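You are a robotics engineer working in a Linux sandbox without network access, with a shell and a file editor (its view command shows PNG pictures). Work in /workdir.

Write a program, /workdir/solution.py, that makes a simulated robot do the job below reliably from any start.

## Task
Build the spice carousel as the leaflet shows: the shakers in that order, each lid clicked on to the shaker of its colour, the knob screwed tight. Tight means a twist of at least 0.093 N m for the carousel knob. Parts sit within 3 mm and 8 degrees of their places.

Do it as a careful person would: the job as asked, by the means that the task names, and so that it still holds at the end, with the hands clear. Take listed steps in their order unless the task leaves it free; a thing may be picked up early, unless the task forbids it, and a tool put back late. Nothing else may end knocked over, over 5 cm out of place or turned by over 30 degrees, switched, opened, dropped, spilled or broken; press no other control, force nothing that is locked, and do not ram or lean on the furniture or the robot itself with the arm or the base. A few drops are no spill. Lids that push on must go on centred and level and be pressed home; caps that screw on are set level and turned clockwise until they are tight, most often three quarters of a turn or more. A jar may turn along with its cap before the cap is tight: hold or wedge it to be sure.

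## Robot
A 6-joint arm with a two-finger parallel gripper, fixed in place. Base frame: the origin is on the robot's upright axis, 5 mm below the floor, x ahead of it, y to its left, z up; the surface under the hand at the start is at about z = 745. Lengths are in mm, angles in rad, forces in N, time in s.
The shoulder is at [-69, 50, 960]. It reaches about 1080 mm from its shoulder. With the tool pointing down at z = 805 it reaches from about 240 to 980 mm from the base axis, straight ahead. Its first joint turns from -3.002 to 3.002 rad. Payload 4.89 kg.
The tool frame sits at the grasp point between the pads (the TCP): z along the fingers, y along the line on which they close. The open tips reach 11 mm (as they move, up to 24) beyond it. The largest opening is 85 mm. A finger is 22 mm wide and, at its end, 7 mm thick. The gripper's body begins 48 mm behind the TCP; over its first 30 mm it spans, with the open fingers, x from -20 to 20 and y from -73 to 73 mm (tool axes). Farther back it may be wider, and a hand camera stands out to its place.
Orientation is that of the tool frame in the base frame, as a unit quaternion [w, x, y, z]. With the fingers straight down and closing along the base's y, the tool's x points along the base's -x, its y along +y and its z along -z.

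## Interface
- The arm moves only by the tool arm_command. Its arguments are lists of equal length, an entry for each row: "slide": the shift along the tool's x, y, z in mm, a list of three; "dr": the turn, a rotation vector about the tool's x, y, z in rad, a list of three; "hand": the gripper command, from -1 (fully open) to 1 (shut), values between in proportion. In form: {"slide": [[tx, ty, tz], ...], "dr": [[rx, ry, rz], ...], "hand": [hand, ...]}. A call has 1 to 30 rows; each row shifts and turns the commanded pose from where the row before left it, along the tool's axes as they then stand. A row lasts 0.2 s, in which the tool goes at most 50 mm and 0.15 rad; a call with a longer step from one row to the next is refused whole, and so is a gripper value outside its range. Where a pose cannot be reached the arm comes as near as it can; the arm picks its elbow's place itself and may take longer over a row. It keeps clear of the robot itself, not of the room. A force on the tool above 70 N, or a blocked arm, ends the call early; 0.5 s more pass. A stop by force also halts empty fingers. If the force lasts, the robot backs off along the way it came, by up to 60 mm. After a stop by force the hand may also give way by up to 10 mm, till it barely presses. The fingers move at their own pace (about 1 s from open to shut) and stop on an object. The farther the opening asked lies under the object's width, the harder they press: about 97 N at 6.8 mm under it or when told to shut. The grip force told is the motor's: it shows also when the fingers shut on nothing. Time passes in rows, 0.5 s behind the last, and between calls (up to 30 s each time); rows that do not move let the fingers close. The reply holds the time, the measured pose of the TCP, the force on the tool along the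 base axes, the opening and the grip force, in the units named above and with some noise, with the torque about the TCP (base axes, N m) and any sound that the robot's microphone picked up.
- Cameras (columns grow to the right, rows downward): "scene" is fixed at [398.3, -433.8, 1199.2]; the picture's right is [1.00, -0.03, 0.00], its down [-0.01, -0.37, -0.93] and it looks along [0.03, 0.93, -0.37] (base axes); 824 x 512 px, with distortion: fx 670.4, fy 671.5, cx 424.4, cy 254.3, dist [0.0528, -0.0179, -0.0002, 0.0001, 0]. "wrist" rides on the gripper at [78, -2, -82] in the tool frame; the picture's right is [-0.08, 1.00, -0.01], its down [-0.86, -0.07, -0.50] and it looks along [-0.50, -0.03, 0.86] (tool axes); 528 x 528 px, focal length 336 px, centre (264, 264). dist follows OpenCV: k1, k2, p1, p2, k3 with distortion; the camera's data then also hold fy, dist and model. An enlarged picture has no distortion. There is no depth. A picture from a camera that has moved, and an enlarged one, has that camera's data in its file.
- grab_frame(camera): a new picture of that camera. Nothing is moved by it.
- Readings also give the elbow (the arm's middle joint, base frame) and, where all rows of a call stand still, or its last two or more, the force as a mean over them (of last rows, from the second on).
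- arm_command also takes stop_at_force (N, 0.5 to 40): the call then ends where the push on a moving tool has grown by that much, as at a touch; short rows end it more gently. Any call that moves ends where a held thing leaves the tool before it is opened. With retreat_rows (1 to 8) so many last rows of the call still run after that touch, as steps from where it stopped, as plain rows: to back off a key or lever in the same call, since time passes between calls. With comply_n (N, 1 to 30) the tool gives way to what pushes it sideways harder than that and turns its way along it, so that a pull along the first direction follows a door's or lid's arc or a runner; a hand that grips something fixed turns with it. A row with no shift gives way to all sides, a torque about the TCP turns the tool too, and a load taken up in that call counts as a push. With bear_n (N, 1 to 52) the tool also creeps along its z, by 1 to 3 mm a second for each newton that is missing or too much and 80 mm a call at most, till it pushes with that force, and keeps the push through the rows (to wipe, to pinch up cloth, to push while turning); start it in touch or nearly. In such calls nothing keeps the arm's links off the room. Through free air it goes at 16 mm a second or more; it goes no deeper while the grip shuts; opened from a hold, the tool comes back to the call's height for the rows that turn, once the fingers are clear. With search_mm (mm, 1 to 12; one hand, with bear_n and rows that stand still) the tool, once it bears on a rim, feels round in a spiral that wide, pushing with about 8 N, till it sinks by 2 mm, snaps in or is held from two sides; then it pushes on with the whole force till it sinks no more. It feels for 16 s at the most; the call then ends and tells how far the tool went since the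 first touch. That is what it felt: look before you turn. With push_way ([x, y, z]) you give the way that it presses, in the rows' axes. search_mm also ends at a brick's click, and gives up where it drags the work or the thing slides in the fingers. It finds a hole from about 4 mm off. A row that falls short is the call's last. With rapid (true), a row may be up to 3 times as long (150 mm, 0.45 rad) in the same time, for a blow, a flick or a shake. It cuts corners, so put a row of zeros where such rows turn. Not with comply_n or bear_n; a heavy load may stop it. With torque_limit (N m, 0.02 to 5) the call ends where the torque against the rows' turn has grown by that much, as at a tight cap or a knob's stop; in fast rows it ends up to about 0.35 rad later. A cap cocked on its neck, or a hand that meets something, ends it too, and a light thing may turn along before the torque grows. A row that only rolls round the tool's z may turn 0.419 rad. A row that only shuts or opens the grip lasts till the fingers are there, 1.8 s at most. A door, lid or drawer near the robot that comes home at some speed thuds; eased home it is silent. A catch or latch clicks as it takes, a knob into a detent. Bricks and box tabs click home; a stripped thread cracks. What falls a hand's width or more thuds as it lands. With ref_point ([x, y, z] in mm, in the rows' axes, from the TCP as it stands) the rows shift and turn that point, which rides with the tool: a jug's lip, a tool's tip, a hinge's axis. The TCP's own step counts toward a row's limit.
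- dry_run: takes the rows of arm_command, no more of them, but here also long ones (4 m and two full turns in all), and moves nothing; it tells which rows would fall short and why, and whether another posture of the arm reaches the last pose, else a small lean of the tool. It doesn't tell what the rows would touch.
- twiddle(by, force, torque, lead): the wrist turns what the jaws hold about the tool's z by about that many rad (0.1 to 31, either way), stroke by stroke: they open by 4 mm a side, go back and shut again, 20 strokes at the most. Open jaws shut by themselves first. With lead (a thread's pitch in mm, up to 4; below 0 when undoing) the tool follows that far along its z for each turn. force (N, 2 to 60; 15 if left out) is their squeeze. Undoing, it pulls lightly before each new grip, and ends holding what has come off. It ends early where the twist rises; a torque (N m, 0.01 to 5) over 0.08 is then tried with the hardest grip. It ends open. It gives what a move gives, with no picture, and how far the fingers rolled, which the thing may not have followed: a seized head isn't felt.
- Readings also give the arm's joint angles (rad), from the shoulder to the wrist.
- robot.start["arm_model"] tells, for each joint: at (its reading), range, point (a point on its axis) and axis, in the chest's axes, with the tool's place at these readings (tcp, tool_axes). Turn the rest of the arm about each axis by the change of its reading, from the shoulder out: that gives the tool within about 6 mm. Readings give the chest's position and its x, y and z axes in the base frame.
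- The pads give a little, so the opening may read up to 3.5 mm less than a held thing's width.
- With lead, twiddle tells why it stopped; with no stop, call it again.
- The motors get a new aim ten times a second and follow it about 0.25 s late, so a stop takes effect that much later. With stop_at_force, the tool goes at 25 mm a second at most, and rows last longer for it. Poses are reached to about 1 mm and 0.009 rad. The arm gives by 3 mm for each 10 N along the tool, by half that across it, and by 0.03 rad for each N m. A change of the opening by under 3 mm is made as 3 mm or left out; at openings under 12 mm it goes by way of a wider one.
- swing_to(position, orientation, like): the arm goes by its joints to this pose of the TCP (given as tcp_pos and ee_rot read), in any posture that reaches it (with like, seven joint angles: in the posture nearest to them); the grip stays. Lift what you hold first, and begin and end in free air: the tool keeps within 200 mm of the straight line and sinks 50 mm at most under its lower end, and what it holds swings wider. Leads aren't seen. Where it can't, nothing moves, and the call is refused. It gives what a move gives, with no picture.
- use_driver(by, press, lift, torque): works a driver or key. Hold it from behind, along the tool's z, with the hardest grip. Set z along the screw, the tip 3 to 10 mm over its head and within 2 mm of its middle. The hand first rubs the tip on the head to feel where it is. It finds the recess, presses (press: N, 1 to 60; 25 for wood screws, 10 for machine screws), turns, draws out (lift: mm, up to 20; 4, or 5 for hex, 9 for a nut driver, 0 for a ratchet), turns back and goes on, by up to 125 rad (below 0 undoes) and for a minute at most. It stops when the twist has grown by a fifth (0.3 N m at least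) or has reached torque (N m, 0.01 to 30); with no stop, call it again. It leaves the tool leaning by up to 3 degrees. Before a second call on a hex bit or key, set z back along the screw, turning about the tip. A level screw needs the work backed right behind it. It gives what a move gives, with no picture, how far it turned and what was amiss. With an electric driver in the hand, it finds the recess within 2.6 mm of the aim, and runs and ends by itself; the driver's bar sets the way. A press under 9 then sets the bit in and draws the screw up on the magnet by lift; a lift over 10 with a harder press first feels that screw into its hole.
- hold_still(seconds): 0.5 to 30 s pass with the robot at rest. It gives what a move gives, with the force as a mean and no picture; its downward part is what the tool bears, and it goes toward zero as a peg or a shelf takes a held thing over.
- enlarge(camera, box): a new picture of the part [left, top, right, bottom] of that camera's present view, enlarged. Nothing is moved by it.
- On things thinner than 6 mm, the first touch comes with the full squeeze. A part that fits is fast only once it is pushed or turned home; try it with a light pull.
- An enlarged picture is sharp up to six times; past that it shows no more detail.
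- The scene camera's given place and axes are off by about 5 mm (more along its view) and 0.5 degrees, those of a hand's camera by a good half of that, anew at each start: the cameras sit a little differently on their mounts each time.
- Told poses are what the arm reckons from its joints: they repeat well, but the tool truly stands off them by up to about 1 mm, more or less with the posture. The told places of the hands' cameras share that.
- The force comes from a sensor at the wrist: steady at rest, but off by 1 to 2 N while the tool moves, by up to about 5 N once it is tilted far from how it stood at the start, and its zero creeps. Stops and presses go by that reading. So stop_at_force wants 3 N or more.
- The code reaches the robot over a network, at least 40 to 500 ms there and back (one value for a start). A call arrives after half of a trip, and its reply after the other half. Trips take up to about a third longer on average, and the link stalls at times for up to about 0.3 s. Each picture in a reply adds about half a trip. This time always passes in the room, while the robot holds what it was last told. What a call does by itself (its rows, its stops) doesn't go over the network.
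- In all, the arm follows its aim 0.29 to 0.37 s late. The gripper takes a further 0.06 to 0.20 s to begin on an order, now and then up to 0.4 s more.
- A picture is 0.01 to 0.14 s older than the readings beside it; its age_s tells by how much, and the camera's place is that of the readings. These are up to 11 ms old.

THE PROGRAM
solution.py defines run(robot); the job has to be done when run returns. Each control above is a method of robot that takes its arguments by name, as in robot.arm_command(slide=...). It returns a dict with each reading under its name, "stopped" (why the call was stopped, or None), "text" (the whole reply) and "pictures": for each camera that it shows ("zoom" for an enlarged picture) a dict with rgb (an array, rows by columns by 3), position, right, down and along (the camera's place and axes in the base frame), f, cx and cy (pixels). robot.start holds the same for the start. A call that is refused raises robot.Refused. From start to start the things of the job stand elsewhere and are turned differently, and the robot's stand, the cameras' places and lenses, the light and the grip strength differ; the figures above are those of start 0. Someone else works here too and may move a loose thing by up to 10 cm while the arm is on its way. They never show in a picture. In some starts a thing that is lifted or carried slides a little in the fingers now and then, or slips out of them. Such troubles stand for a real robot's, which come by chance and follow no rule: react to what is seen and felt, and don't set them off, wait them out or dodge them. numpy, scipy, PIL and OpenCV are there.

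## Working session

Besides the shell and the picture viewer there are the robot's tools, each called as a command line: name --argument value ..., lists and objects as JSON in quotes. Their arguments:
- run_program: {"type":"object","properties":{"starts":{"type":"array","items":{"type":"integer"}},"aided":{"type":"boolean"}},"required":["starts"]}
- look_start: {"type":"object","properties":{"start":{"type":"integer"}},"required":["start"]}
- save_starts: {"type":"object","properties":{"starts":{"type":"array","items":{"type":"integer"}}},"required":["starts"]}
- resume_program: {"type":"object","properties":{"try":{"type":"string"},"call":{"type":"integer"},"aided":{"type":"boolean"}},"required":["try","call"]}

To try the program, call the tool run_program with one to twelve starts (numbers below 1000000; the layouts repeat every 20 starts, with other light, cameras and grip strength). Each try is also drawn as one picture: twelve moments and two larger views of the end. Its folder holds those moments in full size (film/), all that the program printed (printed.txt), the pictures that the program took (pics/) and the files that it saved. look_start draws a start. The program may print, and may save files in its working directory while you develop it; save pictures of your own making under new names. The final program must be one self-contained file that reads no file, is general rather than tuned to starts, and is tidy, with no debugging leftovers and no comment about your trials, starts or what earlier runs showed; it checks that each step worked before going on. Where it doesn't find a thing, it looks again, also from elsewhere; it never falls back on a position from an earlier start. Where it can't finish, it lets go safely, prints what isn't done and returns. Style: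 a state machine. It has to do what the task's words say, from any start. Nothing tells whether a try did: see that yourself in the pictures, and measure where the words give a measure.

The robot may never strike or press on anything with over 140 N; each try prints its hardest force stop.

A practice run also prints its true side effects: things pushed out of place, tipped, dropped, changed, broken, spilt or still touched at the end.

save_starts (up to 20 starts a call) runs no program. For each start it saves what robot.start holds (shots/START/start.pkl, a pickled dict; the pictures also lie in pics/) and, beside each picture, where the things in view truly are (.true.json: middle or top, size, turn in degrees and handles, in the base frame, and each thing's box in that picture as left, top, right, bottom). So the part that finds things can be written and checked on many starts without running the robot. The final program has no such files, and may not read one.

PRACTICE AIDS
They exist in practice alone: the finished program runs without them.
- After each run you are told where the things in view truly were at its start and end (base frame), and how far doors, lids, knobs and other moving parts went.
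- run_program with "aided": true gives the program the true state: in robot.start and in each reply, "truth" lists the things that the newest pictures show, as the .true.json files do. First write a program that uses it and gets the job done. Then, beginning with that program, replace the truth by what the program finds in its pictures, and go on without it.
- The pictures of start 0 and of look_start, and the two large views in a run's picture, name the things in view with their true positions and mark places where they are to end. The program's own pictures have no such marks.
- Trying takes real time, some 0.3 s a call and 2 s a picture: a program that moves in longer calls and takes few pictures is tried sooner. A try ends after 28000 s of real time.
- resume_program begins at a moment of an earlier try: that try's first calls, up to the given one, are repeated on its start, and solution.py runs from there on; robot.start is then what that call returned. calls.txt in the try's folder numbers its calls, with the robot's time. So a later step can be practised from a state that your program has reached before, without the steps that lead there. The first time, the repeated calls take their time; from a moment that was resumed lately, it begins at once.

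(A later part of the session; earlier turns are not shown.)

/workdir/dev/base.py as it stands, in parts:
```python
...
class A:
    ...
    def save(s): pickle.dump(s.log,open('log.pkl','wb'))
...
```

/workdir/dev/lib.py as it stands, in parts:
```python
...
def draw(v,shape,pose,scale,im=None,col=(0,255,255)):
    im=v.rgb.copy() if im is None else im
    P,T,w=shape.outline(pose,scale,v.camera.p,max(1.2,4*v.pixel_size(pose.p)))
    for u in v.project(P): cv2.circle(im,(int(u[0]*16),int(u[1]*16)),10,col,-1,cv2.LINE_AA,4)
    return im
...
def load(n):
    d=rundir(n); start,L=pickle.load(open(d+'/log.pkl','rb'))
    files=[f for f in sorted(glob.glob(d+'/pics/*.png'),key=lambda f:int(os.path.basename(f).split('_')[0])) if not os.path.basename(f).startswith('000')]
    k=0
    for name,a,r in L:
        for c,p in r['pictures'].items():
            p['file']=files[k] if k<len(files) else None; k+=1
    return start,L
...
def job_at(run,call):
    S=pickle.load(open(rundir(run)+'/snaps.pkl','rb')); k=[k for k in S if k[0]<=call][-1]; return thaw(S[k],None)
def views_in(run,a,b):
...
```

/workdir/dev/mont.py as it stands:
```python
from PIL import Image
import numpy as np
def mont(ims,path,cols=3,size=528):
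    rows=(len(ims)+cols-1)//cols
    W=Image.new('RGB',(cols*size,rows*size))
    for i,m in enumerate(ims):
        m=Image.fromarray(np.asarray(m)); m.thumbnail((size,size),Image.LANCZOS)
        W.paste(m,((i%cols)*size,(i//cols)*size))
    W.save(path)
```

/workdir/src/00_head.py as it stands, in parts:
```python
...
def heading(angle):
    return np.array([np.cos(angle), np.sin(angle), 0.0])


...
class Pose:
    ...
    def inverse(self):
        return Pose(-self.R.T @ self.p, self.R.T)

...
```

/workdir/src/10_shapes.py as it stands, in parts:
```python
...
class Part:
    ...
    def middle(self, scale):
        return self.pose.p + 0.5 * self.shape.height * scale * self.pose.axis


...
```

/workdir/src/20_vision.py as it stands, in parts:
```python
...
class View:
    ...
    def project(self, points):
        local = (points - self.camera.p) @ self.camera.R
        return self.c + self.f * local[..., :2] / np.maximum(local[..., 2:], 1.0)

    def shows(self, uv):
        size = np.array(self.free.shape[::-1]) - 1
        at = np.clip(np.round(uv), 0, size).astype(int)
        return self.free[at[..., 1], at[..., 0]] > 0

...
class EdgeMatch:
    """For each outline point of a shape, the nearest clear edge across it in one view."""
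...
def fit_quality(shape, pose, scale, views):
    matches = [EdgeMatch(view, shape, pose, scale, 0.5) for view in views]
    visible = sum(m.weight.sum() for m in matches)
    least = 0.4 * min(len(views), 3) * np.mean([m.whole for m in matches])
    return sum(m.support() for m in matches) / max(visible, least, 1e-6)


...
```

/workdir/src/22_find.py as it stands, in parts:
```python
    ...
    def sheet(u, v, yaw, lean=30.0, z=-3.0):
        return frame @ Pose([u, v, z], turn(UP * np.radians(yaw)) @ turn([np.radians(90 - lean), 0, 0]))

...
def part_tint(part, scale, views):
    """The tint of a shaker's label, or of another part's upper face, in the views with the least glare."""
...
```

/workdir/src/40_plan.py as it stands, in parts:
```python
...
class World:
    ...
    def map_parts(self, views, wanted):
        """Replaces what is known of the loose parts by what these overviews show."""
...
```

```bash
cd /workdir && cat > /tmp/a.py <<'E'
exec(open('/workdir/dev/lib.py').read())
j,V=views_in('18_44',50,72)
print(len(V))
ims=[]
for v in V[-8:]:
    im=v.rgb.copy()
    u=v.project(np.array([932,-349,770.])); cv2.circle(im,(int(u[0]),int(u[1])),20,(255,0,0),1)
    ims.append(im)
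M=np.vstack([np.hstack(ims[:4]),np.hstack(ims[4:8])]); Image.fromarray(M).resize((1584,792)).save('v/a.png')
E
python3 /tmp/a.py; for s in 51 39; do grep -E "(map|SETBACK|locate|on carousel|DROP|TRUTH)" runs/018_start$s/dbg.txt | cut -c1-150; done
```

```text
10
[35] map turntable [652. 242. 791.] t0 q0.52; ring [506.  71. 763.] t5 q0.93; knob [504. 212. 770.] t5 q0.70; red shaker [ 460. -233.  784.] t1 q0.65;
[35] TRUTH ring [(array([ -97., -137.,    4.]), [505.0, 70.0, 763.0], 0)]
[41] locate ring [505.4   70.22 758.75] 0.95 0.74 moved [ 0.17 -0.72  0.29] above board 0.18
[50] DROP ring 0
[50] SETBACK CARRY ring emulated slip
[72] map turntable [652. 242. 791.] t0 q0.52; ring [462. 189. 770.] t77 q0.68; knob [504. 212. 770.] t4 q0.70; red shaker [ 460. -232.  784.] t1 q0.66
[72] TRUTH ring [(array([-23., -21.,  28.]), [623.0, 0.0, 787.0], 0)]
[78] locate ring [457.   188.14 769.33] 77.62 0.24 moved [-0.7  -0.65  0.51] above board 10.75
[78] SETBACK LOCATE ring the ring is not where it was seen
[94] map turntable [652. 242. 791.] t0 q0.52; ring [463. 187. 767.] t77 q0.55; knob [504. 212. 770.] t4 q0.70; red shaker [ 460. -233.  784.] t1 q0.65
[94] TRUTH ring [(array([-23., -21.,  28.]), [623.0, 0.0, 787.0], 0)]
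[100] locate ring [457.45 187.2  767.62] 78.26 0.26 moved [-1.16  0.19  1.33] above board 9.05
[100] SETBACK LOCATE ring the ring is not where it was seen
[116] map turntable [652. 242. 791.] t0 q0.52; ring [ 770. -337.  768.] t46 q0.61; knob [504. 212. 770.] t5 q0.70; red shaker [ 460. -233.  783.] t1 q
[116] TRUTH ring [(array([-23., -21.,  28.]), [623.0, 0.0, 787.0], 0)]
[122] locate ring [ 768.59 -336.19  769.  ] 60.94 0.18 moved [2.26 1.3  4.09] above board 10.43
[122] SETBACK LOCATE ring the ring is not where it was seen
[138] map turntable [652. 242. 791.] t0 q0.51; ring [463. 220. 763.] t77 q0.70; knob [504. 212. 770.] t4 q0.71; red shaker [ 460. -233.  784.] t1 q0.6
[138] TRUTH ring [(array([-23., -21.,  28.]), [623.0, 0.0, 787.0], 0)]
[144] locate ring [457.55 220.5  762.45] 79.33 0.22 moved [-1.04  0.75  0.13] above board 3.88
[144] SETBACK LOCATE ring the ring is not where it was seen
[160] map turntable [652. 242. 791.] t0 q0.52; ring [ 473. -176.  777.] t77 q0.57; knob [504. 212. 771.] t5 q0.68; red shaker [ 460. -232.  784.] t1 q
[160] TRUTH ring [(array([-23., -21.,  28.]), [623.0, 0.0, 787.0], 0)]
[166] locate ring [ 469.22 -176.3   770.08] 78.41 0.28 moved [ 0.83 -0.29 -5.56] above board 11.51
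[166] SETBACK LOCATE ring the ring is not where it was seen
[182] map turntable [652. 242. 791.] t0 q0.52; ring [785.   3. 764.] t46 q0.61; knob [504. 212. 770.] t5 q0.71; red shaker [ 460. -232.  784.] t1 q0.6
[182] TRUTH ring [(array([-23., -21.,  28.]), [623.0, 0.0, 787.0], 0)]
[188] locate ring [781.36   1.86 762.78] 50.38 0.16 moved [ 0.21 -1.24  2.11] above board 4.21
[188] SETBACK LOCATE ring the ring is not where it was seen
[204] map turntable [652. 242. 791.] t0 q0.52; ring [462. 221. 771.] t77 q0.56; knob [504. 212. 770.] t5 q0.71; red shaker [ 460. -233.  784.] t1 q0.6
[204] TRUTH ring [(array([-23., -21.,  28.]), [623.0, 0.0, 787.0], 0)]
[210] locate ring [456.5  221.24 768.14] 79.46 0.24 moved [-0.92  0.28 -1.57] above board 9.57
[210] SETBACK LOCATE ring the ring is not where it was seen
[35] map turntable [647. 230. 783.] t0 q0.55; ring [492. -37. 755.] t10 q0.86; knob [493. 137. 762.] t4 q0.72; red shaker [ 569. -298.  784.] t1 q0.64
[35] TRUTH ring [(array([   1., -151.,    4.]), [491.0, -37.0, 755.0], 0)]
[41] locate ring [491.16 -37.31 750.76] 0.93 0.74 moved [-0.01 -0.29  0.24] above board -0.37
[51] DROP ring 8
[51] SETBACK CARRY ring emulated slip
[73] map turntable [646. 230. 783.] t0 q0.54; ring [471. 168. 762.] t102 q0.53; knob [492. 137. 763.] t6 q0.72; red shaker [ 569. -298.  784.] t2 q0.6
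[73] TRUTH ring [(array([ -0., -33.,  28.]), [609.0, -38.0, 779.0], 0)]
[79] locate ring [475.77 167.67 762.36] 100.07 0.29 moved [-0.3  -0.73 -0.99] above board 11.24
[79] SETBACK LOCATE ring the ring is not where it was seen
[95] map turntable [646. 230. 783.] t0 q0.53; ring [ 775. -195.  760.] t45 q0.65; knob [493. 137. 762.] t5 q0.70; red shaker [ 568. -298.  784.] t1 q0
[95] TRUTH ring [(array([ -0., -33.,  28.]), [609.0, -38.0, 779.0], 0)]
[101] locate ring [ 770.38 -194.86  763.11] 63.47 0.12 moved [-1.64  0.2   6.04] above board 11.98
[101] SETBACK LOCATE ring the ring is not where it was seen
[117] map turntable [646. 230. 783.] t0 q0.54; ring [ 777. -179.  759.] t45 q0.64; knob [492. 137. 762.] t4 q0.72; red shaker [ 569. -298.  784.] t2 q
[117] TRUTH ring [(array([ -0., -33.,  28.]), [609.0, -38.0, 779.0], 0)]
[123] locate ring [ 771.55 -178.75  762.03] 63.19 0.12 moved [-1.9   0.61  6.56] above board 10.9
[123] SETBACK LOCATE ring the ring is not where it was seen
[139] map turntable [646. 230. 783.] t0 q0.54; ring [ 776. -207.  760.] t45 q0.63; knob [493. 137. 762.] t4 q0.71; red shaker [ 569. -298.  784.] t2 q
[139] TRUTH ring [(array([ -0., -33.,  28.]), [609.0, -38.0, 779.0], 0)]
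[145] locate ring [ 772.68 -205.58  755.34] 46.49 0.12 moved [ 0.26  1.19 -1.  ] above board 4.22
[145] SETBACK LOCATE ring the ring is not where it was seen
[161] map turntable [646. 230. 783.] t0 q0.53; ring [791. 128. 771.] t45 q0.66; knob [492. 137. 762.] t4 q0.72; red shaker [ 569. -298.  784.] t1 q0.6
[161] TRUTH ring [(array([ -0., -33.,  28.]), [609.0, -38.0, 779.0], 0)]
[167] locate ring [787.83 127.13 768.25] 63.62 0.24 moved [ 0.46 -0.93  0.92] above board 17.12
[167] SETBACK LOCATE ring the ring is not where it was seen
[183] map turntable [646. 230. 783.] t0 q0.54; ring [791. 100. 770.] t45 q0.63; knob [492. 137. 763.] t4 q0.72; red shaker [ 569. -298.  784.] t2 q0.6
[183] TRUTH ring [(array([ -0., -33.,  28.]), [609.0, -38.0, 779.0], 0)]
[189] locate ring [786.89  99.47 768.65] 64.67 0.26 moved [-0.37 -0.7   2.12] above board 17.52
[189] SETBACK LOCATE ring the ring is not where it was seen
[205] map turntable [647. 230. 783.] t0 q0.54; ring [ 781. -100.  757.] t43 q0.61; knob [492. 137. 763.] t5 q0.71; red shaker [ 569. -298.  783.] t1 q
[205] TRUTH ring [(array([ -0., -33.,  28.]), [609.0, -38.0, 779.0], 0)]
[211] locate ring [ 777.4  -101.15  753.97] 46.21 0.11 moved [-0.32 -1.17  0.69] above board 2.85
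[211] SETBACK LOCATE ring the ring is not where it was seen
```

View /workdir/v/a.png

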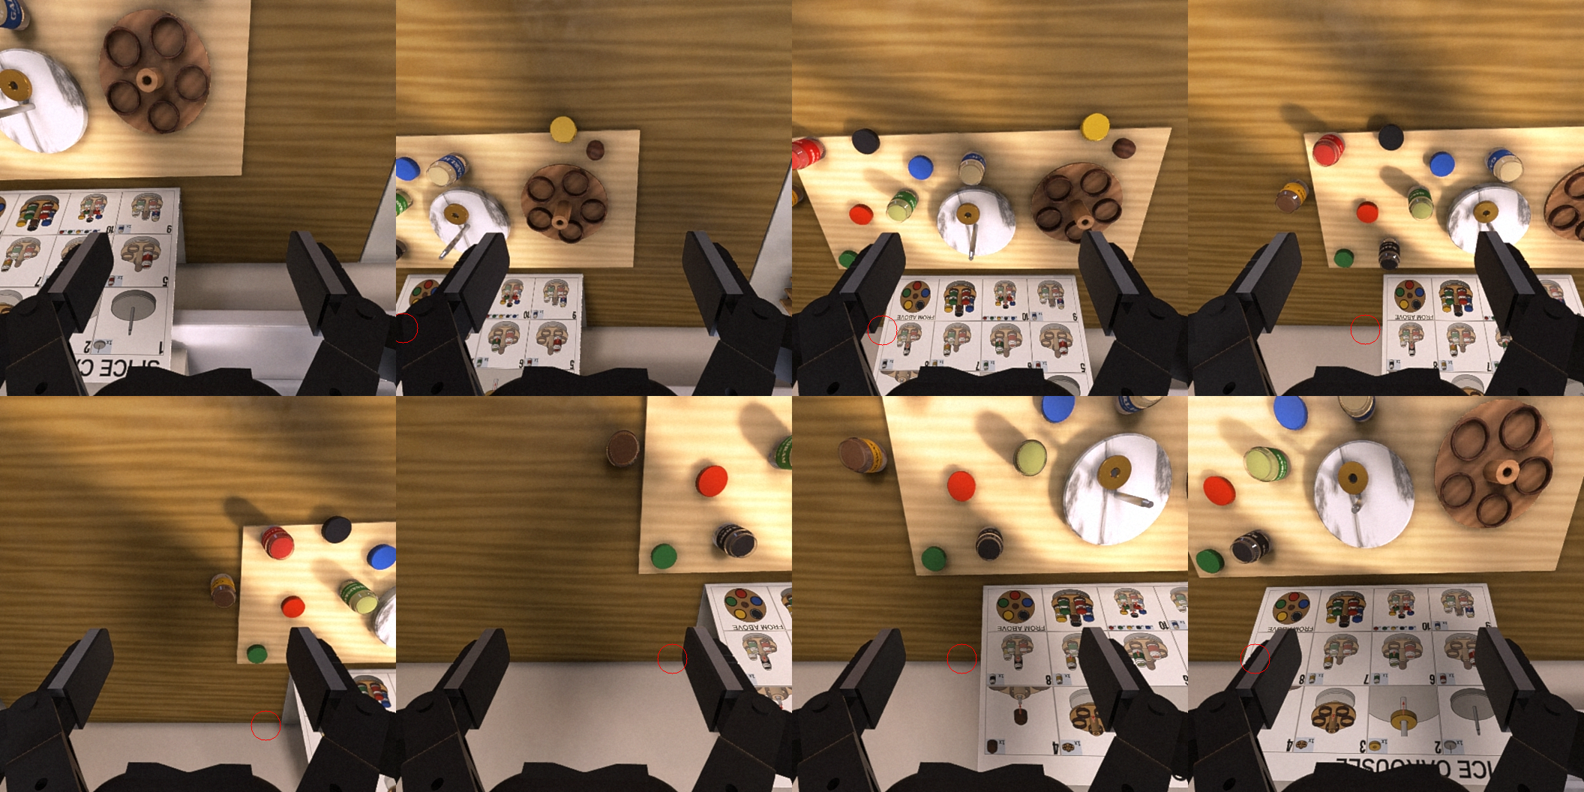

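```bash
cd /workdir && cat > /tmp/b.py <<'E'
exec(open('/workdir/dev/lib.py').read())
from scipy.linalg import eigh
def weakest(shape,pose,scale,views):
    num=den=0
    for v in views:
        m=EdgeMatch(v,shape,pose,scale,0.5)
        if len(m.weight)<8: continue
        tol=0.7+0.25/m.pixel
        s=m.weight*m.strength*np.exp(-0.5*(m.offset/tol)**2)
        d=(m.normal@np.array([heading(a)[:2] for a in np.arange(8)*np.pi/8]).T)**4
        num+=((s@d)/(m.weight@d+1e-6)).min()*m.weight.sum(); den+=m.weight.sum()
    return num/max(den,1e-6)
for run,a,b in (('18_44',50,72),('18_51',50,72),('18_51',122,138),('18_39',79,95),('18_39',145,161)):
    j,V=views_in(run,a,b); V=[v for v in V if v.f<400]
    w=j.world; w.held=None
    _d=dbg; dbg=lambda *a:None
    w.map_parts(V,j.steps_left); dbg=_d
    print(run,a)
    for n,p in w.loose.items():
        near=[v for v in V if v.shows(v.project(p.middle(w.scale)))]
        print('  ',n,p.middle(w.scale).round(),round(np.degrees(p.pose.tilt)),'q %.2f raw %.2f weakest %.2f'%(p.quality,fit_quality(p.shape,p.pose,w.scale,near),weakest(p.shape,p.pose,w.scale,near)),len(near), part_tint(p,w.scale,near)-w.cast)
E
time python3 /tmp/b.py
```

```text
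18_44 50
   turntable [640. 133. 773.] 0 q 0.55 raw 0.54 weakest 0.51 4 [ 0.26 -0.29]
   ring [ 932. -349.  770.] 47 q 0.60 raw 0.40 weakest 0.01 5 [ 0.05 -0.05]
   knob [538. 208. 752.] 4 q 0.72 raw 0.72 weakest 0.67 2 [ 0.37 -0.24]
   red shaker [ 469. -323.  773.] 0 q 0.71 raw 0.71 weakest 0.65 3 [ 1.2  -0.24]
   green shaker [ 585. -185.  774.] 1 q 0.64 raw 0.63 weakest 0.51 5 [-0.32 -0.61]
   yellow shaker [ 548. -415.  767.] 1 q 0.54 raw 0.54 weakest 0.46 4 [ 0.33 -1.22]
   black shaker [ 696. -256.  773.] 0 q 0.68 raw 0.69 weakest 0.65 4 [ 0.16 -0.14]
   blue shaker [531. -45. 774.] 2 q 0.62 raw 0.61 weakest 0.53 3 [-0.13  0.38]
   red lid [ 608. -288.  746.] 9 q 0.66 raw 0.66 weakest 0.59 6 [ 1.31 -0.72]
   green lid [ 717. -359.  747.] 8 q 0.72 raw 0.72 weakest 0.69 5 [-0.65 -0.59]
   yellow lid [497. 160. 747.] 18 q 0.77 raw 0.77 weakest 0.71 2 [ 0.16 -1.05]
   black lid [ 469. -222.  745.] 13 q 0.62 raw 0.62 weakest 0.55 3 [0.02 0.06]
   blue lid [ 526. -140.  748.] 8 q 0.62 raw 0.62 weakest 0.55 6 [-0.52  0.73]
18_51 50
   turntable [652. 242. 791.] 0 q 0.52 raw 0.51 weakest 0.48 3 [ 0.21 -0.26]
   ring [462. 189. 770.] 77 q 0.68 raw 0.68 weakest 0.00 2 [ 0.26 -0.31]
   knob [504. 212. 770.] 4 q 0.70 raw 0.70 weakest 0.65 2 [ 0.32 -0.31]
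   red shaker [ 460. -232.  784.] 1 q 0.66 raw 0.66 weakest 0.58 3 [ 1.36 -0.19]
   green shaker [ 538. -250.  791.] 1 q 0.70 raw 0.70 weakest 0.65 3 [-0.36 -0.55]
   yellow shaker [ 650. -167.  792.] 0 q 0.62 raw 0.62 weakest 0.55 6 [ 0.28 -1.33]
   black shaker [ 616. -308.  792.] 1 q 0.70 raw 0.70 weakest 0.65 4 [ 0.07 -0.03]
   blue shaker [ 541. -127.  792.] 1 q 0.74 raw 0.74 weakest 0.68 3 [-0.24  0.53]
   red lid [ 629. -253.  764.] 3 q 0.67 raw 0.67 weakest 0.63 5 [ 1.17 -0.43]
   green lid [ 696. -297.  765.] 7 q 0.73 raw 0.73 weakest 0.68 5 [-0.7  -0.58]
   yellow lid [475. -70. 765.] 19 q 0.78 raw 0.78 weakest 0.72 2 [ 0.16 -1.15]
   black lid [ 714. -206.  766.] 12 q 0.69 raw 0.69 weakest 0.66 4 [0.01 0.08]
   blue lid [ 561. -379.  764.] 21 q 0.78 raw 0.78 weakest 0.71 4 [-0.45  0.73]
18_51 122
   turntable [652. 242. 791.] 0 q 0.51 raw 0.50 weakest 0.47 3 [ 0.21 -0.27]
   ring [463. 220. 763.] 77 q 0.70 raw 0.70 weakest 0.00 2 [ 0.26 -0.31]
   knob [504. 212. 770.] 4 q 0.71 raw 0.71 weakest 0.66 2 [ 0.33 -0.34]
   red shaker [ 460. -233.  784.] 1 q 0.66 raw 0.66 weakest 0.62 3 [ 1.32 -0.16]
   green shaker [ 538. -250.  792.] 1 q 0.69 raw 0.69 weakest 0.63 3 [-0.35 -0.51]
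   yellow shaker [ 650. -167.  792.] 0 q 0.63 raw 0.63 weakest 0.56 6 [ 0.26 -1.36]
   black shaker [ 616. -308.  792.] 1 q 0.70 raw 0.70 weakest 0.63 4 [ 0.06 -0.04]
   blue shaker [ 541. -127.  791.] 1 q 0.72 raw 0.72 weakest 0.65 3 [-0.3   0.53]
   red lid [ 628. -253.  766.] 11 q 0.66 raw 0.66 weakest 0.59 5 [ 1.16 -0.43]
   green lid [ 696. -297.  765.] 7 q 0.72 raw 0.72 weakest 0.67 5 [-0.69 -0.58]
   yellow lid [474. -70. 766.] 19 q 0.75 raw 0.75 weakest 0.68 2 [ 0.16 -1.17]
   black lid [ 714. -206.  766.] 11 q 0.69 raw 0.69 weakest 0.65 4 [0.02 0.09]
   blue lid [ 561. -379.  764.] 21 q 0.77 raw 0.77 weakest 0.70 4 [-0.46  0.74]
18_39 79
   turntable [646. 230. 783.] 0 q 0.53 raw 0.53 weakest 0.51 4 [ 0.27 -0.27]
   ring [ 775. -195.  760.] 45 q 0.65 raw 0.45 weakest 0.01 6 [ 0.19 -0.31]
   knob [493. 137. 762.] 5 q 0.70 raw 0.70 weakest 0.62 2 [ 0.46 -0.33]
   red shaker [ 568. -298.  784.] 1 q 0.63 raw 0.63 weakest 0.54 5 [ 1.21 -0.62]
   green shaker [ 534. -217.  784.] 1 q 0.60 raw 0.61 weakest 0.47 5 [-0.5  -0.68]
   yellow shaker [ 750. -328.  786.] 1 q 0.57 raw 0.57 weakest 0.50 5 [ 0.25 -2.03]
   black shaker [ 527. -124.  784.] 1 q 0.72 raw 0.72 weakest 0.67 3 [ 0.09 -0.17]
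   blue shaker [ 714. -219.  784.] 0 q 0.62 raw 0.63 weakest 0.52 4 [-0.17  0.42]
   red lid [ 480. -263.  756.] 13 q 0.65 raw 0.65 weakest 0.60 3 [ 1.59 -0.1 ]
   green lid [ 743. -380.  759.] 7 q 0.65 raw 0.69 weakest 0.62 5 [-0.74 -0.82]
   yellow lid [472. 242. 760.] 8 q 0.73 raw 0.73 weakest 0.66 2 [ 0.22 -1.8 ]
   black lid [456.  32. 754.] 14 q 0.62 raw 0.62 weakest 0.54 3 [-0.02  0.11]
   blue lid [ 506. -399.  750.] 5 q 0.73 raw 0.73 weakest 0.63 2 [-0.64  0.75]
18_39 145
   turntable [646. 230. 783.] 0 q 0.53 raw 0.53 weakest 0.51 4 [ 0.28 -0.28]
   ring [791. 128. 771.] 45 q 0.66 raw 0.46 weakest 0.03 5 [0.01 0.01]
   knob [492. 137. 762.] 4 q 0.72 raw 0.72 weakest 0.66 2 [ 0.46 -0.33]
   red shaker [ 569. -298.  784.] 1 q 0.63 raw 0.62 weakest 0.53 5 [ 1.23 -0.59]
   green shaker [ 534. -217.  784.] 0 q 0.62 raw 0.62 weakest 0.50 5 [-0.49 -0.67]
   yellow shaker [ 750. -328.  786.] 0 q 0.57 raw 0.57 weakest 0.50 5 [ 0.26 -1.97]
   black shaker [ 527. -124.  784.] 1 q 0.70 raw 0.72 weakest 0.64 3 [ 0.07 -0.14]
   blue shaker [ 715. -219.  784.] 1 q 0.64 raw 0.65 weakest 0.54 4 [-0.2   0.48]
   red lid [ 480. -263.  756.] 14 q 0.64 raw 0.64 weakest 0.59 3 [ 1.58 -0.07]
   green lid [ 743. -380.  759.] 7 q 0.65 raw 0.65 weakest 0.55 6 [-0.74 -0.8 ]
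   yellow lid [472. 242. 759.] 8 q 0.74 raw 0.74 weakest 0.66 2 [ 0.23 -1.81]
   black lid [456.  32. 754.] 9 q 0.65 raw 0.65 weakest 0.57 3 [-0.01  0.12]
   blue lid [ 506. -398.  750.] 5 q 0.72 raw 0.72 weakest 0.63 2 [-0.65  0.74]
real	4m41.575s
user	5m26.163s
sys	0m0.168s
```

```bash
cd /workdir && for s in 45 26 40; do echo == $s; grep -E "(SETBACK|locate|on carousel|DROP|TRUTH)" runs/018_start$s/dbg.txt | cut -c1-150 | tail -14 | head -9; done; cat dev/plan_test.py
```

```text
== 45
[503] locate black shaker [447.56 729.98 759.4 ] 90.33 0.72 moved [-0.75 -0.03  0.47] above board 16.81
[503] SETBACK PICK black shaker there is no room to grasp the black shaker
[509] locate black shaker [447.63 730.05 758.98] 89.97 0.68 moved [ 0.07  0.07 -0.42] above board 16.39
[509] SETBACK PICK black shaker there is no room to grasp the black shaker
[515] locate black shaker [447.68 729.98 758.97] 89.93 0.68 moved [ 0.05 -0.07 -0.01] above board 16.38
[515] SETBACK PICK black shaker there is no room to grasp the black shaker
[521] locate black shaker [447.6  730.03 758.85] 89.83 0.67 moved [-0.08  0.05 -0.12] above board 16.26
[521] SETBACK PICK black shaker there is no room to grasp the black shaker
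[527] locate black shaker [447.67 730.11 758.66] 90.05 0.67 moved [ 0.07  0.08 -0.19] above board 16.07
== 26
[655] SETBACK LOCATE black lid the black lid is not where it was seen
[671] TRUTH black lid [(array([ 12., 149.,  16.]), [655.0, 523.0, 765.0], 108)]
[677] locate black lid [650.72 528.61 766.02] 108.15 0.65 moved [-0.22 -0.34  1.75] above board 17.12
[677] SETBACK PICK black lid there is no room to grasp the black lid
[683] locate black lid [650.53 528.81 765.68] 107.46 0.66 moved [-0.2   0.2  -0.34] above board 16.78
[683] SETBACK PICK black lid there is no room to grasp the black lid
[689] locate black lid [658.78 518.49 760.35] 72.64 0.69 moved [  8.26 -10.32  -5.33] above board 11.45
[689] SETBACK PICK black lid there is no room to grasp the black lid
[695] locate black lid [658.65 518.46 760.81] 72.62 0.72 moved [-0.14 -0.03  0.46] above board 11.91
== 40
[759] SETBACK LOCATE black lid the black lid is not where it was seen
[775] TRUTH black lid [(array([30.,  5., 78.]), [517.0, 431.0, 831.0], 100)]
[781] locate black lid [564.51 601.   769.6 ] 68.4 0.46 moved [0.95 1.77 1.8 ] above board 16.52
[781] SETBACK PICK black lid there is no room to grasp the black lid
[787] locate black lid [563.29 601.71 771.77] 68.89 0.45 moved [-1.22  0.71  2.17] above board 18.69
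[787] SETBACK PICK black lid there is no room to grasp the black lid
[793] locate black lid [562.39 602.24 772.35] 69.07 0.46 moved [-0.9   0.53  0.58] above board 19.27
[793] SETBACK PICK black lid there is no room to grasp the black lid
[799] locate black lid [562.28 602.37 772.74] 69.19 0.45 moved [-0.11  0.13  0.39] above board 19.66
exec(open('/workdir/dev/lib.py').read())
rng=np.random.default_rng(0)
class R: pass
def mk(n):
    r=R(); r.start=pickle.load(open(f'/workdir/shots/{n}/start.pkl','rb')); arm=Arm(r); T={}
    for m in sorted(int(d) for d in os.listdir('/workdir/shots') if int(d)%20==n)[:1]:
        for f in glob.glob(f'/workdir/shots/{m}/pics/*.true.json'):
            for t in json.load(open(f))['things']: T[t['name']]=t
    if 'carousel foot' not in T or 'carousel parts board' not in T: return None
    f=T['carousel foot']; b=T['carousel parts board']; sc=f['size'][0]/155.2
    w=World(arm,Pose(f['centre'][:2]+[f['foot_top_z'][0]]),sc); w.frame=Pose(w.frame.p,turn(UP*np.radians(b['yaw'])))
    u,v,_=w.frame.inverse()(b['centre']); w.bounds=np.array([u-b['size'][0]/2,u+b['size'][0]/2,v-b['size'][1]/2,v+b['size'][1]/2]); w.sheet=w.frame@Pose([0,156,-4],turn([np.pi/3,0,0]))
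    for k,t in T.items():
        kind=k.split()[-1]
        if kind not in SHAPES or kind=='foot': continue
        col=k.split()[0] if kind in('lid','shaker') else None
        u,v,_=w.frame.inverse()(t['centre']); d=[u-w.bounds[0],w.bounds[1]-u,v-w.bounds[2],w.bounds[3]-v]; out=w.frame.R@[(-1,0,0),(1,0,0),(0,-1,0),(0,1,0)][int(np.argmin(d))]
        if t['tilt']>45: out=heading(rng.uniform(0,7))
        ax=np.cos(np.radians(t['tilt']))*UP+np.sin(np.radians(t['tilt']))*out
        p=Part(kind,Pose(np.array(t['centre'])-ax*SHAPES[kind].height*sc/2,align(UP,ax)),colour=col); w.loose[p.name]=p
    return w
ORDER=['ring','turntable','knob']+[f'{c} {k}' for k in('shaker','lid') for c in COLOURS]
def solve(w,p):
    o=''
    for i in range(4):
        try: g,op,direct=w.plan_grasp(p)
        except Setback: return o+'X'
        if direct: return o+'.'
        ih=g.inverse()@p.pose; o+='(%.1f)'%abs(np.arctan2(ih.axis[0],-ih.axis[2]))
        p.pose=w.plan_rest(p,ih)
    return o+'LOOP'
if sys.argv[1]=='layouts':
  for n in range(20):
    w=mk(n)
    if not w: print(n,'-'); continue
    t=time.time(); o=[]
    for name in ORDER:
        if name in w.loose: o.append(solve(w,w.loose[name])); del w.loose[name]
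        else: o.append('?')
    print(n,*o,'%.1fs'%(time.time()-t))
if sys.argv[1]=='drops':
  res=collections.defaultdict(collections.Counter); tmax=0
  for trial in range(int(sys.argv[2])):
    w=mk(trial%20)
    if not w: continue
    i=rng.integers(13); name=ORDER[i]
    if name not in w.loose or name=='turntable': continue
    for k,nm in enumerate(ORDER[:i]):
        p=w.loose.pop(nm,None)
        if p:
            p.pose=Pose(w.centre+w.scale*({'ring':24.8,'turntable':34.6,'knob':106.5,'shaker':42.5,'lid':99.5}[p.kind]*UP+(56.85*heading(bearing(-w.centre)+COLOURS.index(p.colour)*1.2566) if p.colour else 0))); w.built[nm]=p
    p=w.loose[name]; tilt=rng.choice({'shaker':[0,90,90,90,180],'lid':[0,180],'ring':[0],'knob':[0,90]}[p.kind]); ax=np.cos(np.radians(tilt))*UP+np.sin(np.radians(tilt))*heading(rng.uniform(0,7))
    while True:
        c=w.frame([rng.uniform(-380,380),rng.uniform(-280,160),0]); c[2]+=-8.5*(not w.on_board(c[None])[0])+w.scale*(p.shape.radius if tilt==90 else p.shape.height/2)
        p.pose=Pose(c-ax*p.shape.height*w.scale/2,align(UP,ax)); pts=p.pose(skin_points(p.kind)*w.scale)
        if w.room(np.pad(pts,((0,0),(0,1))),p)>0 and (pts[:,2]+.1>w.board-8.5*~w.on_board(pts)).all(): break
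    uv=w.frame.inverse()(c); t=time.time(); o=solve(w,p); tmax=max(tmax,time.time()-t); res[p.kind,int(tilt)][o[-1]+str(o.count('('))]+=1
    if o[-1]!='.': print(trial%20,name,tilt,uv.round(),'r',round(np.hypot(*c[:2])),o,'%.1fs'%(time.time()-t))
  for k,v in res.items(): print(k,dict(v))
  print(tmax)
```

```bash
cd /workdir && cat > /tmp/a.py <<'E'
exec(open('/workdir/dev/lib.py').read())
rows=[]
for run,a,b in (('18_45',503,509),('18_26',677,683),('18_40',781,787)):
    j,V=views_in(run,a,b); w=j.world
    print(run,w.bounds,w.frame.inverse()(w.sheet.p),np.degrees(w.sheet.tilt))
    p=job_at(run,b).world.loose[j.step]
    rows.append(np.hstack([cv2.resize(draw(v,p.shape,p.pose,w.scale),(400,400)) for v in V[:3]]))
Image.fromarray(np.vstack(rows)).save('v/a.png')
E
python3 /tmp/a.py; grep -h -i -A12 leaflet shots/0/pics/*scene*.true.json | head -40; python3 - <<'E'
import json,glob
for f in glob.glob('/workdir/shots/0/pics/*.true.json'):
    for t in json.load(open(f))['things']: print({k:v for k,v in t.items() if k!='box'})
E
```

```text
18_45 [-347.  347. -167.  130.] [  0.28 155.51  -4.3 ] 59.75283125227809
18_26 [-336.  335. -171.  133.] [  6.67 163.27  -5.19] 59.84274971780769
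18_40 [-348.  347. -168.  131.] [ -1.58 159.88  -4.65] 59.866742780095215
{'name': 'bearing ring', 'centre': [715.0, 339.0, 759.0], 'size': [44.0, 44.0, 10.0], 'yaw': 139.0, 'tilt': 0, 'foot_top_z': [754.0, 764.0]}
{'name': 'spice turntable', 'centre': [344.0, 631.0, 787.0], 'size': [171.0, 171.0, 66.0], 'yaw': -119.0, 'tilt': 0, 'foot_top_z': [754.0, 819.0]}
{'name': 'red paprika shaker', 'centre': [397.0, 258.0, 778.0], 'size': [43.0, 43.0, 67.0], 'yaw': 119.0, 'tilt': 0, 'foot_top_z': [745.0, 812.0]}
{'name': 'green marjoram shaker', 'centre': [680.0, 281.0, 787.0], 'size': [43.0, 43.0, 67.0], 'yaw': 74.0, 'tilt': 0, 'foot_top_z': [754.0, 820.0]}
{'name': 'yellow caraway shaker', 'centre': [639.0, 121.0, 787.0], 'size': [43.0, 43.0, 67.0], 'yaw': 107.0, 'tilt': 0, 'foot_top_z': [754.0, 820.0]}
{'name': 'black pepper shaker', 'centre': [551.0, 273.0, 787.0], 'size': [43.0, 43.0, 67.0], 'yaw': 149.0, 'tilt': 0, 'foot_top_z': [754.0, 820.0]}
{'name': 'blue garlic shaker', 'centre': [655.0, 404.0, 787.0], 'size': [43.0, 43.0, 67.0], 'yaw': -23.0, 'tilt': 0, 'foot_top_z': [754.0, 820.0]}
{'name': 'red shaker lid', 'centre': [445.0, 307.0, 761.0], 'size': [43.0, 43.0, 15.0], 'yaw': -163.0, 'tilt': 0, 'foot_top_z': [754.0, 769.0]}
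{'name': 'green shaker lid', 'centre': [523.0, 193.0, 761.0], 'size': [43.0, 43.0, 15.0], 'yaw': -33.0, 'tilt': 0, 'foot_top_z': [754.0, 769.0]}
{'name': 'yellow shaker lid', 'centre': [382.0, 332.0, 761.0], 'size': [43.0, 43.0, 15.0], 'yaw': -148.0, 'tilt': 0, 'foot_top_z': [754.0, 769.0]}
{'name': 'black shaker lid', 'centre': [546.0, 140.0, 761.0], 'size': [43.0, 43.0, 15.0], 'yaw': -172.0, 'tilt': 0, 'foot_top_z': [754.0, 769.0]}
{'name': 'blue shaker lid', 'centre': [303.0, 425.0, 761.0], 'size': [43.0, 43.0, 15.0], 'yaw': 25.0, 'tilt': 0, 'foot_top_z': [754.0, 769.0]}
{'name': 'carousel knob', 'centre': [201.0, 592.0, 768.0], 'size': [32.0, 32.0, 28.0], 'yaw': -85.0, 'tilt': 0, 'foot_top_z': [754.0, 782.0]}
{'name': 'bearing ring', 'centre': [715.0, 339.0, 759.0], 'size': [44.0, 44.0, 10.0], 'yaw': 139.0, 'tilt': 0, 'foot_top_z': [754.0, 764.0]}
{'name': 'spice turntable', 'centre': [344.0, 631.0, 787.0], 'size': [171.0, 171.0, 66.0], 'yaw': -119.0, 'tilt': 0, 'foot_top_z': [754.0, 819.0]}
{'name': 'red paprika shaker', 'centre': [397.0, 258.0, 778.0], 'size': [43.0, 43.0, 67.0], 'yaw': 119.0, 'tilt': 0, 'foot_top_z': [745.0, 812.0]}
{'name': 'green marjoram shaker', 'centre': [680.0, 281.0, 787.0], 'size': [43.0, 43.0, 67.0], 'yaw': 74.0, 'tilt': 0, 'foot_top_z': [754.0, 820.0]}
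{'name': 'yellow caraway shaker', 'centre': [639.0, 121.0, 787.0], 'size': [43.0, 43.0, 67.0], 'yaw': 107.0, 'tilt': 0, 'foot_top_z': [754.0, 820.0]}
{'name': 'black pepper shaker', 'centre': [551.0, 273.0, 787.0], 'size': [43.0, 43.0, 67.0], 'yaw': 149.0, 'tilt': 0, 'foot_top_z': [754.0, 820.0]}
{'name': 'blue garlic shaker', 'centre': [655.0, 404.0, 787.0], 'size': [43.0, 43.0, 67.0], 'yaw': -23.0, 'tilt': 0, 'foot_top_z': [754.0, 820.0]}
{'name': 'red shaker lid', 'centre': [445.0, 307.0, 761.0], 'size': [43.0, 43.0, 15.0], 'yaw': -163.0, 'tilt': 0, 'foot_top_z': [754.0, 769.0]}
{'name': 'green shaker lid', 'centre': [523.0, 193.0, 761.0], 'size': [43.0, 43.0, 15.0], 'yaw': -33.0, 'tilt': 0, 'foot_top_z': [754.0, 769.0]}
{'name': 'yellow shaker lid', 'centre': [382.0, 332.0, 761.0], 'size': [43.0, 43.0, 15.0], 'yaw': -148.0, 'tilt': 0, 'foot_top_z': [754.0, 769.0]}
{'name': 'black shaker lid', 'centre': [546.0, 140.0, 761.0], 'size': [43.0, 43.0, 15.0], 'yaw': -172.0, 'tilt': 0, 'foot_top_z': [754.0, 769.0]}
{'name': 'blue shaker lid', 'centre': [303.0, 425.0, 761.0], 'size': [43.0, 43.0, 15.0], 'yaw': 25.0, 'tilt': 0, 'foot_top_z': [754.0, 769.0]}
{'name': 'carousel knob', 'centre': [201.0, 592.0, 768.0], 'size': [32.0, 32.0, 28.0], 'yaw': -85.0, 'tilt': 0, 'foot_top_z': [754.0, 782.0]}
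```

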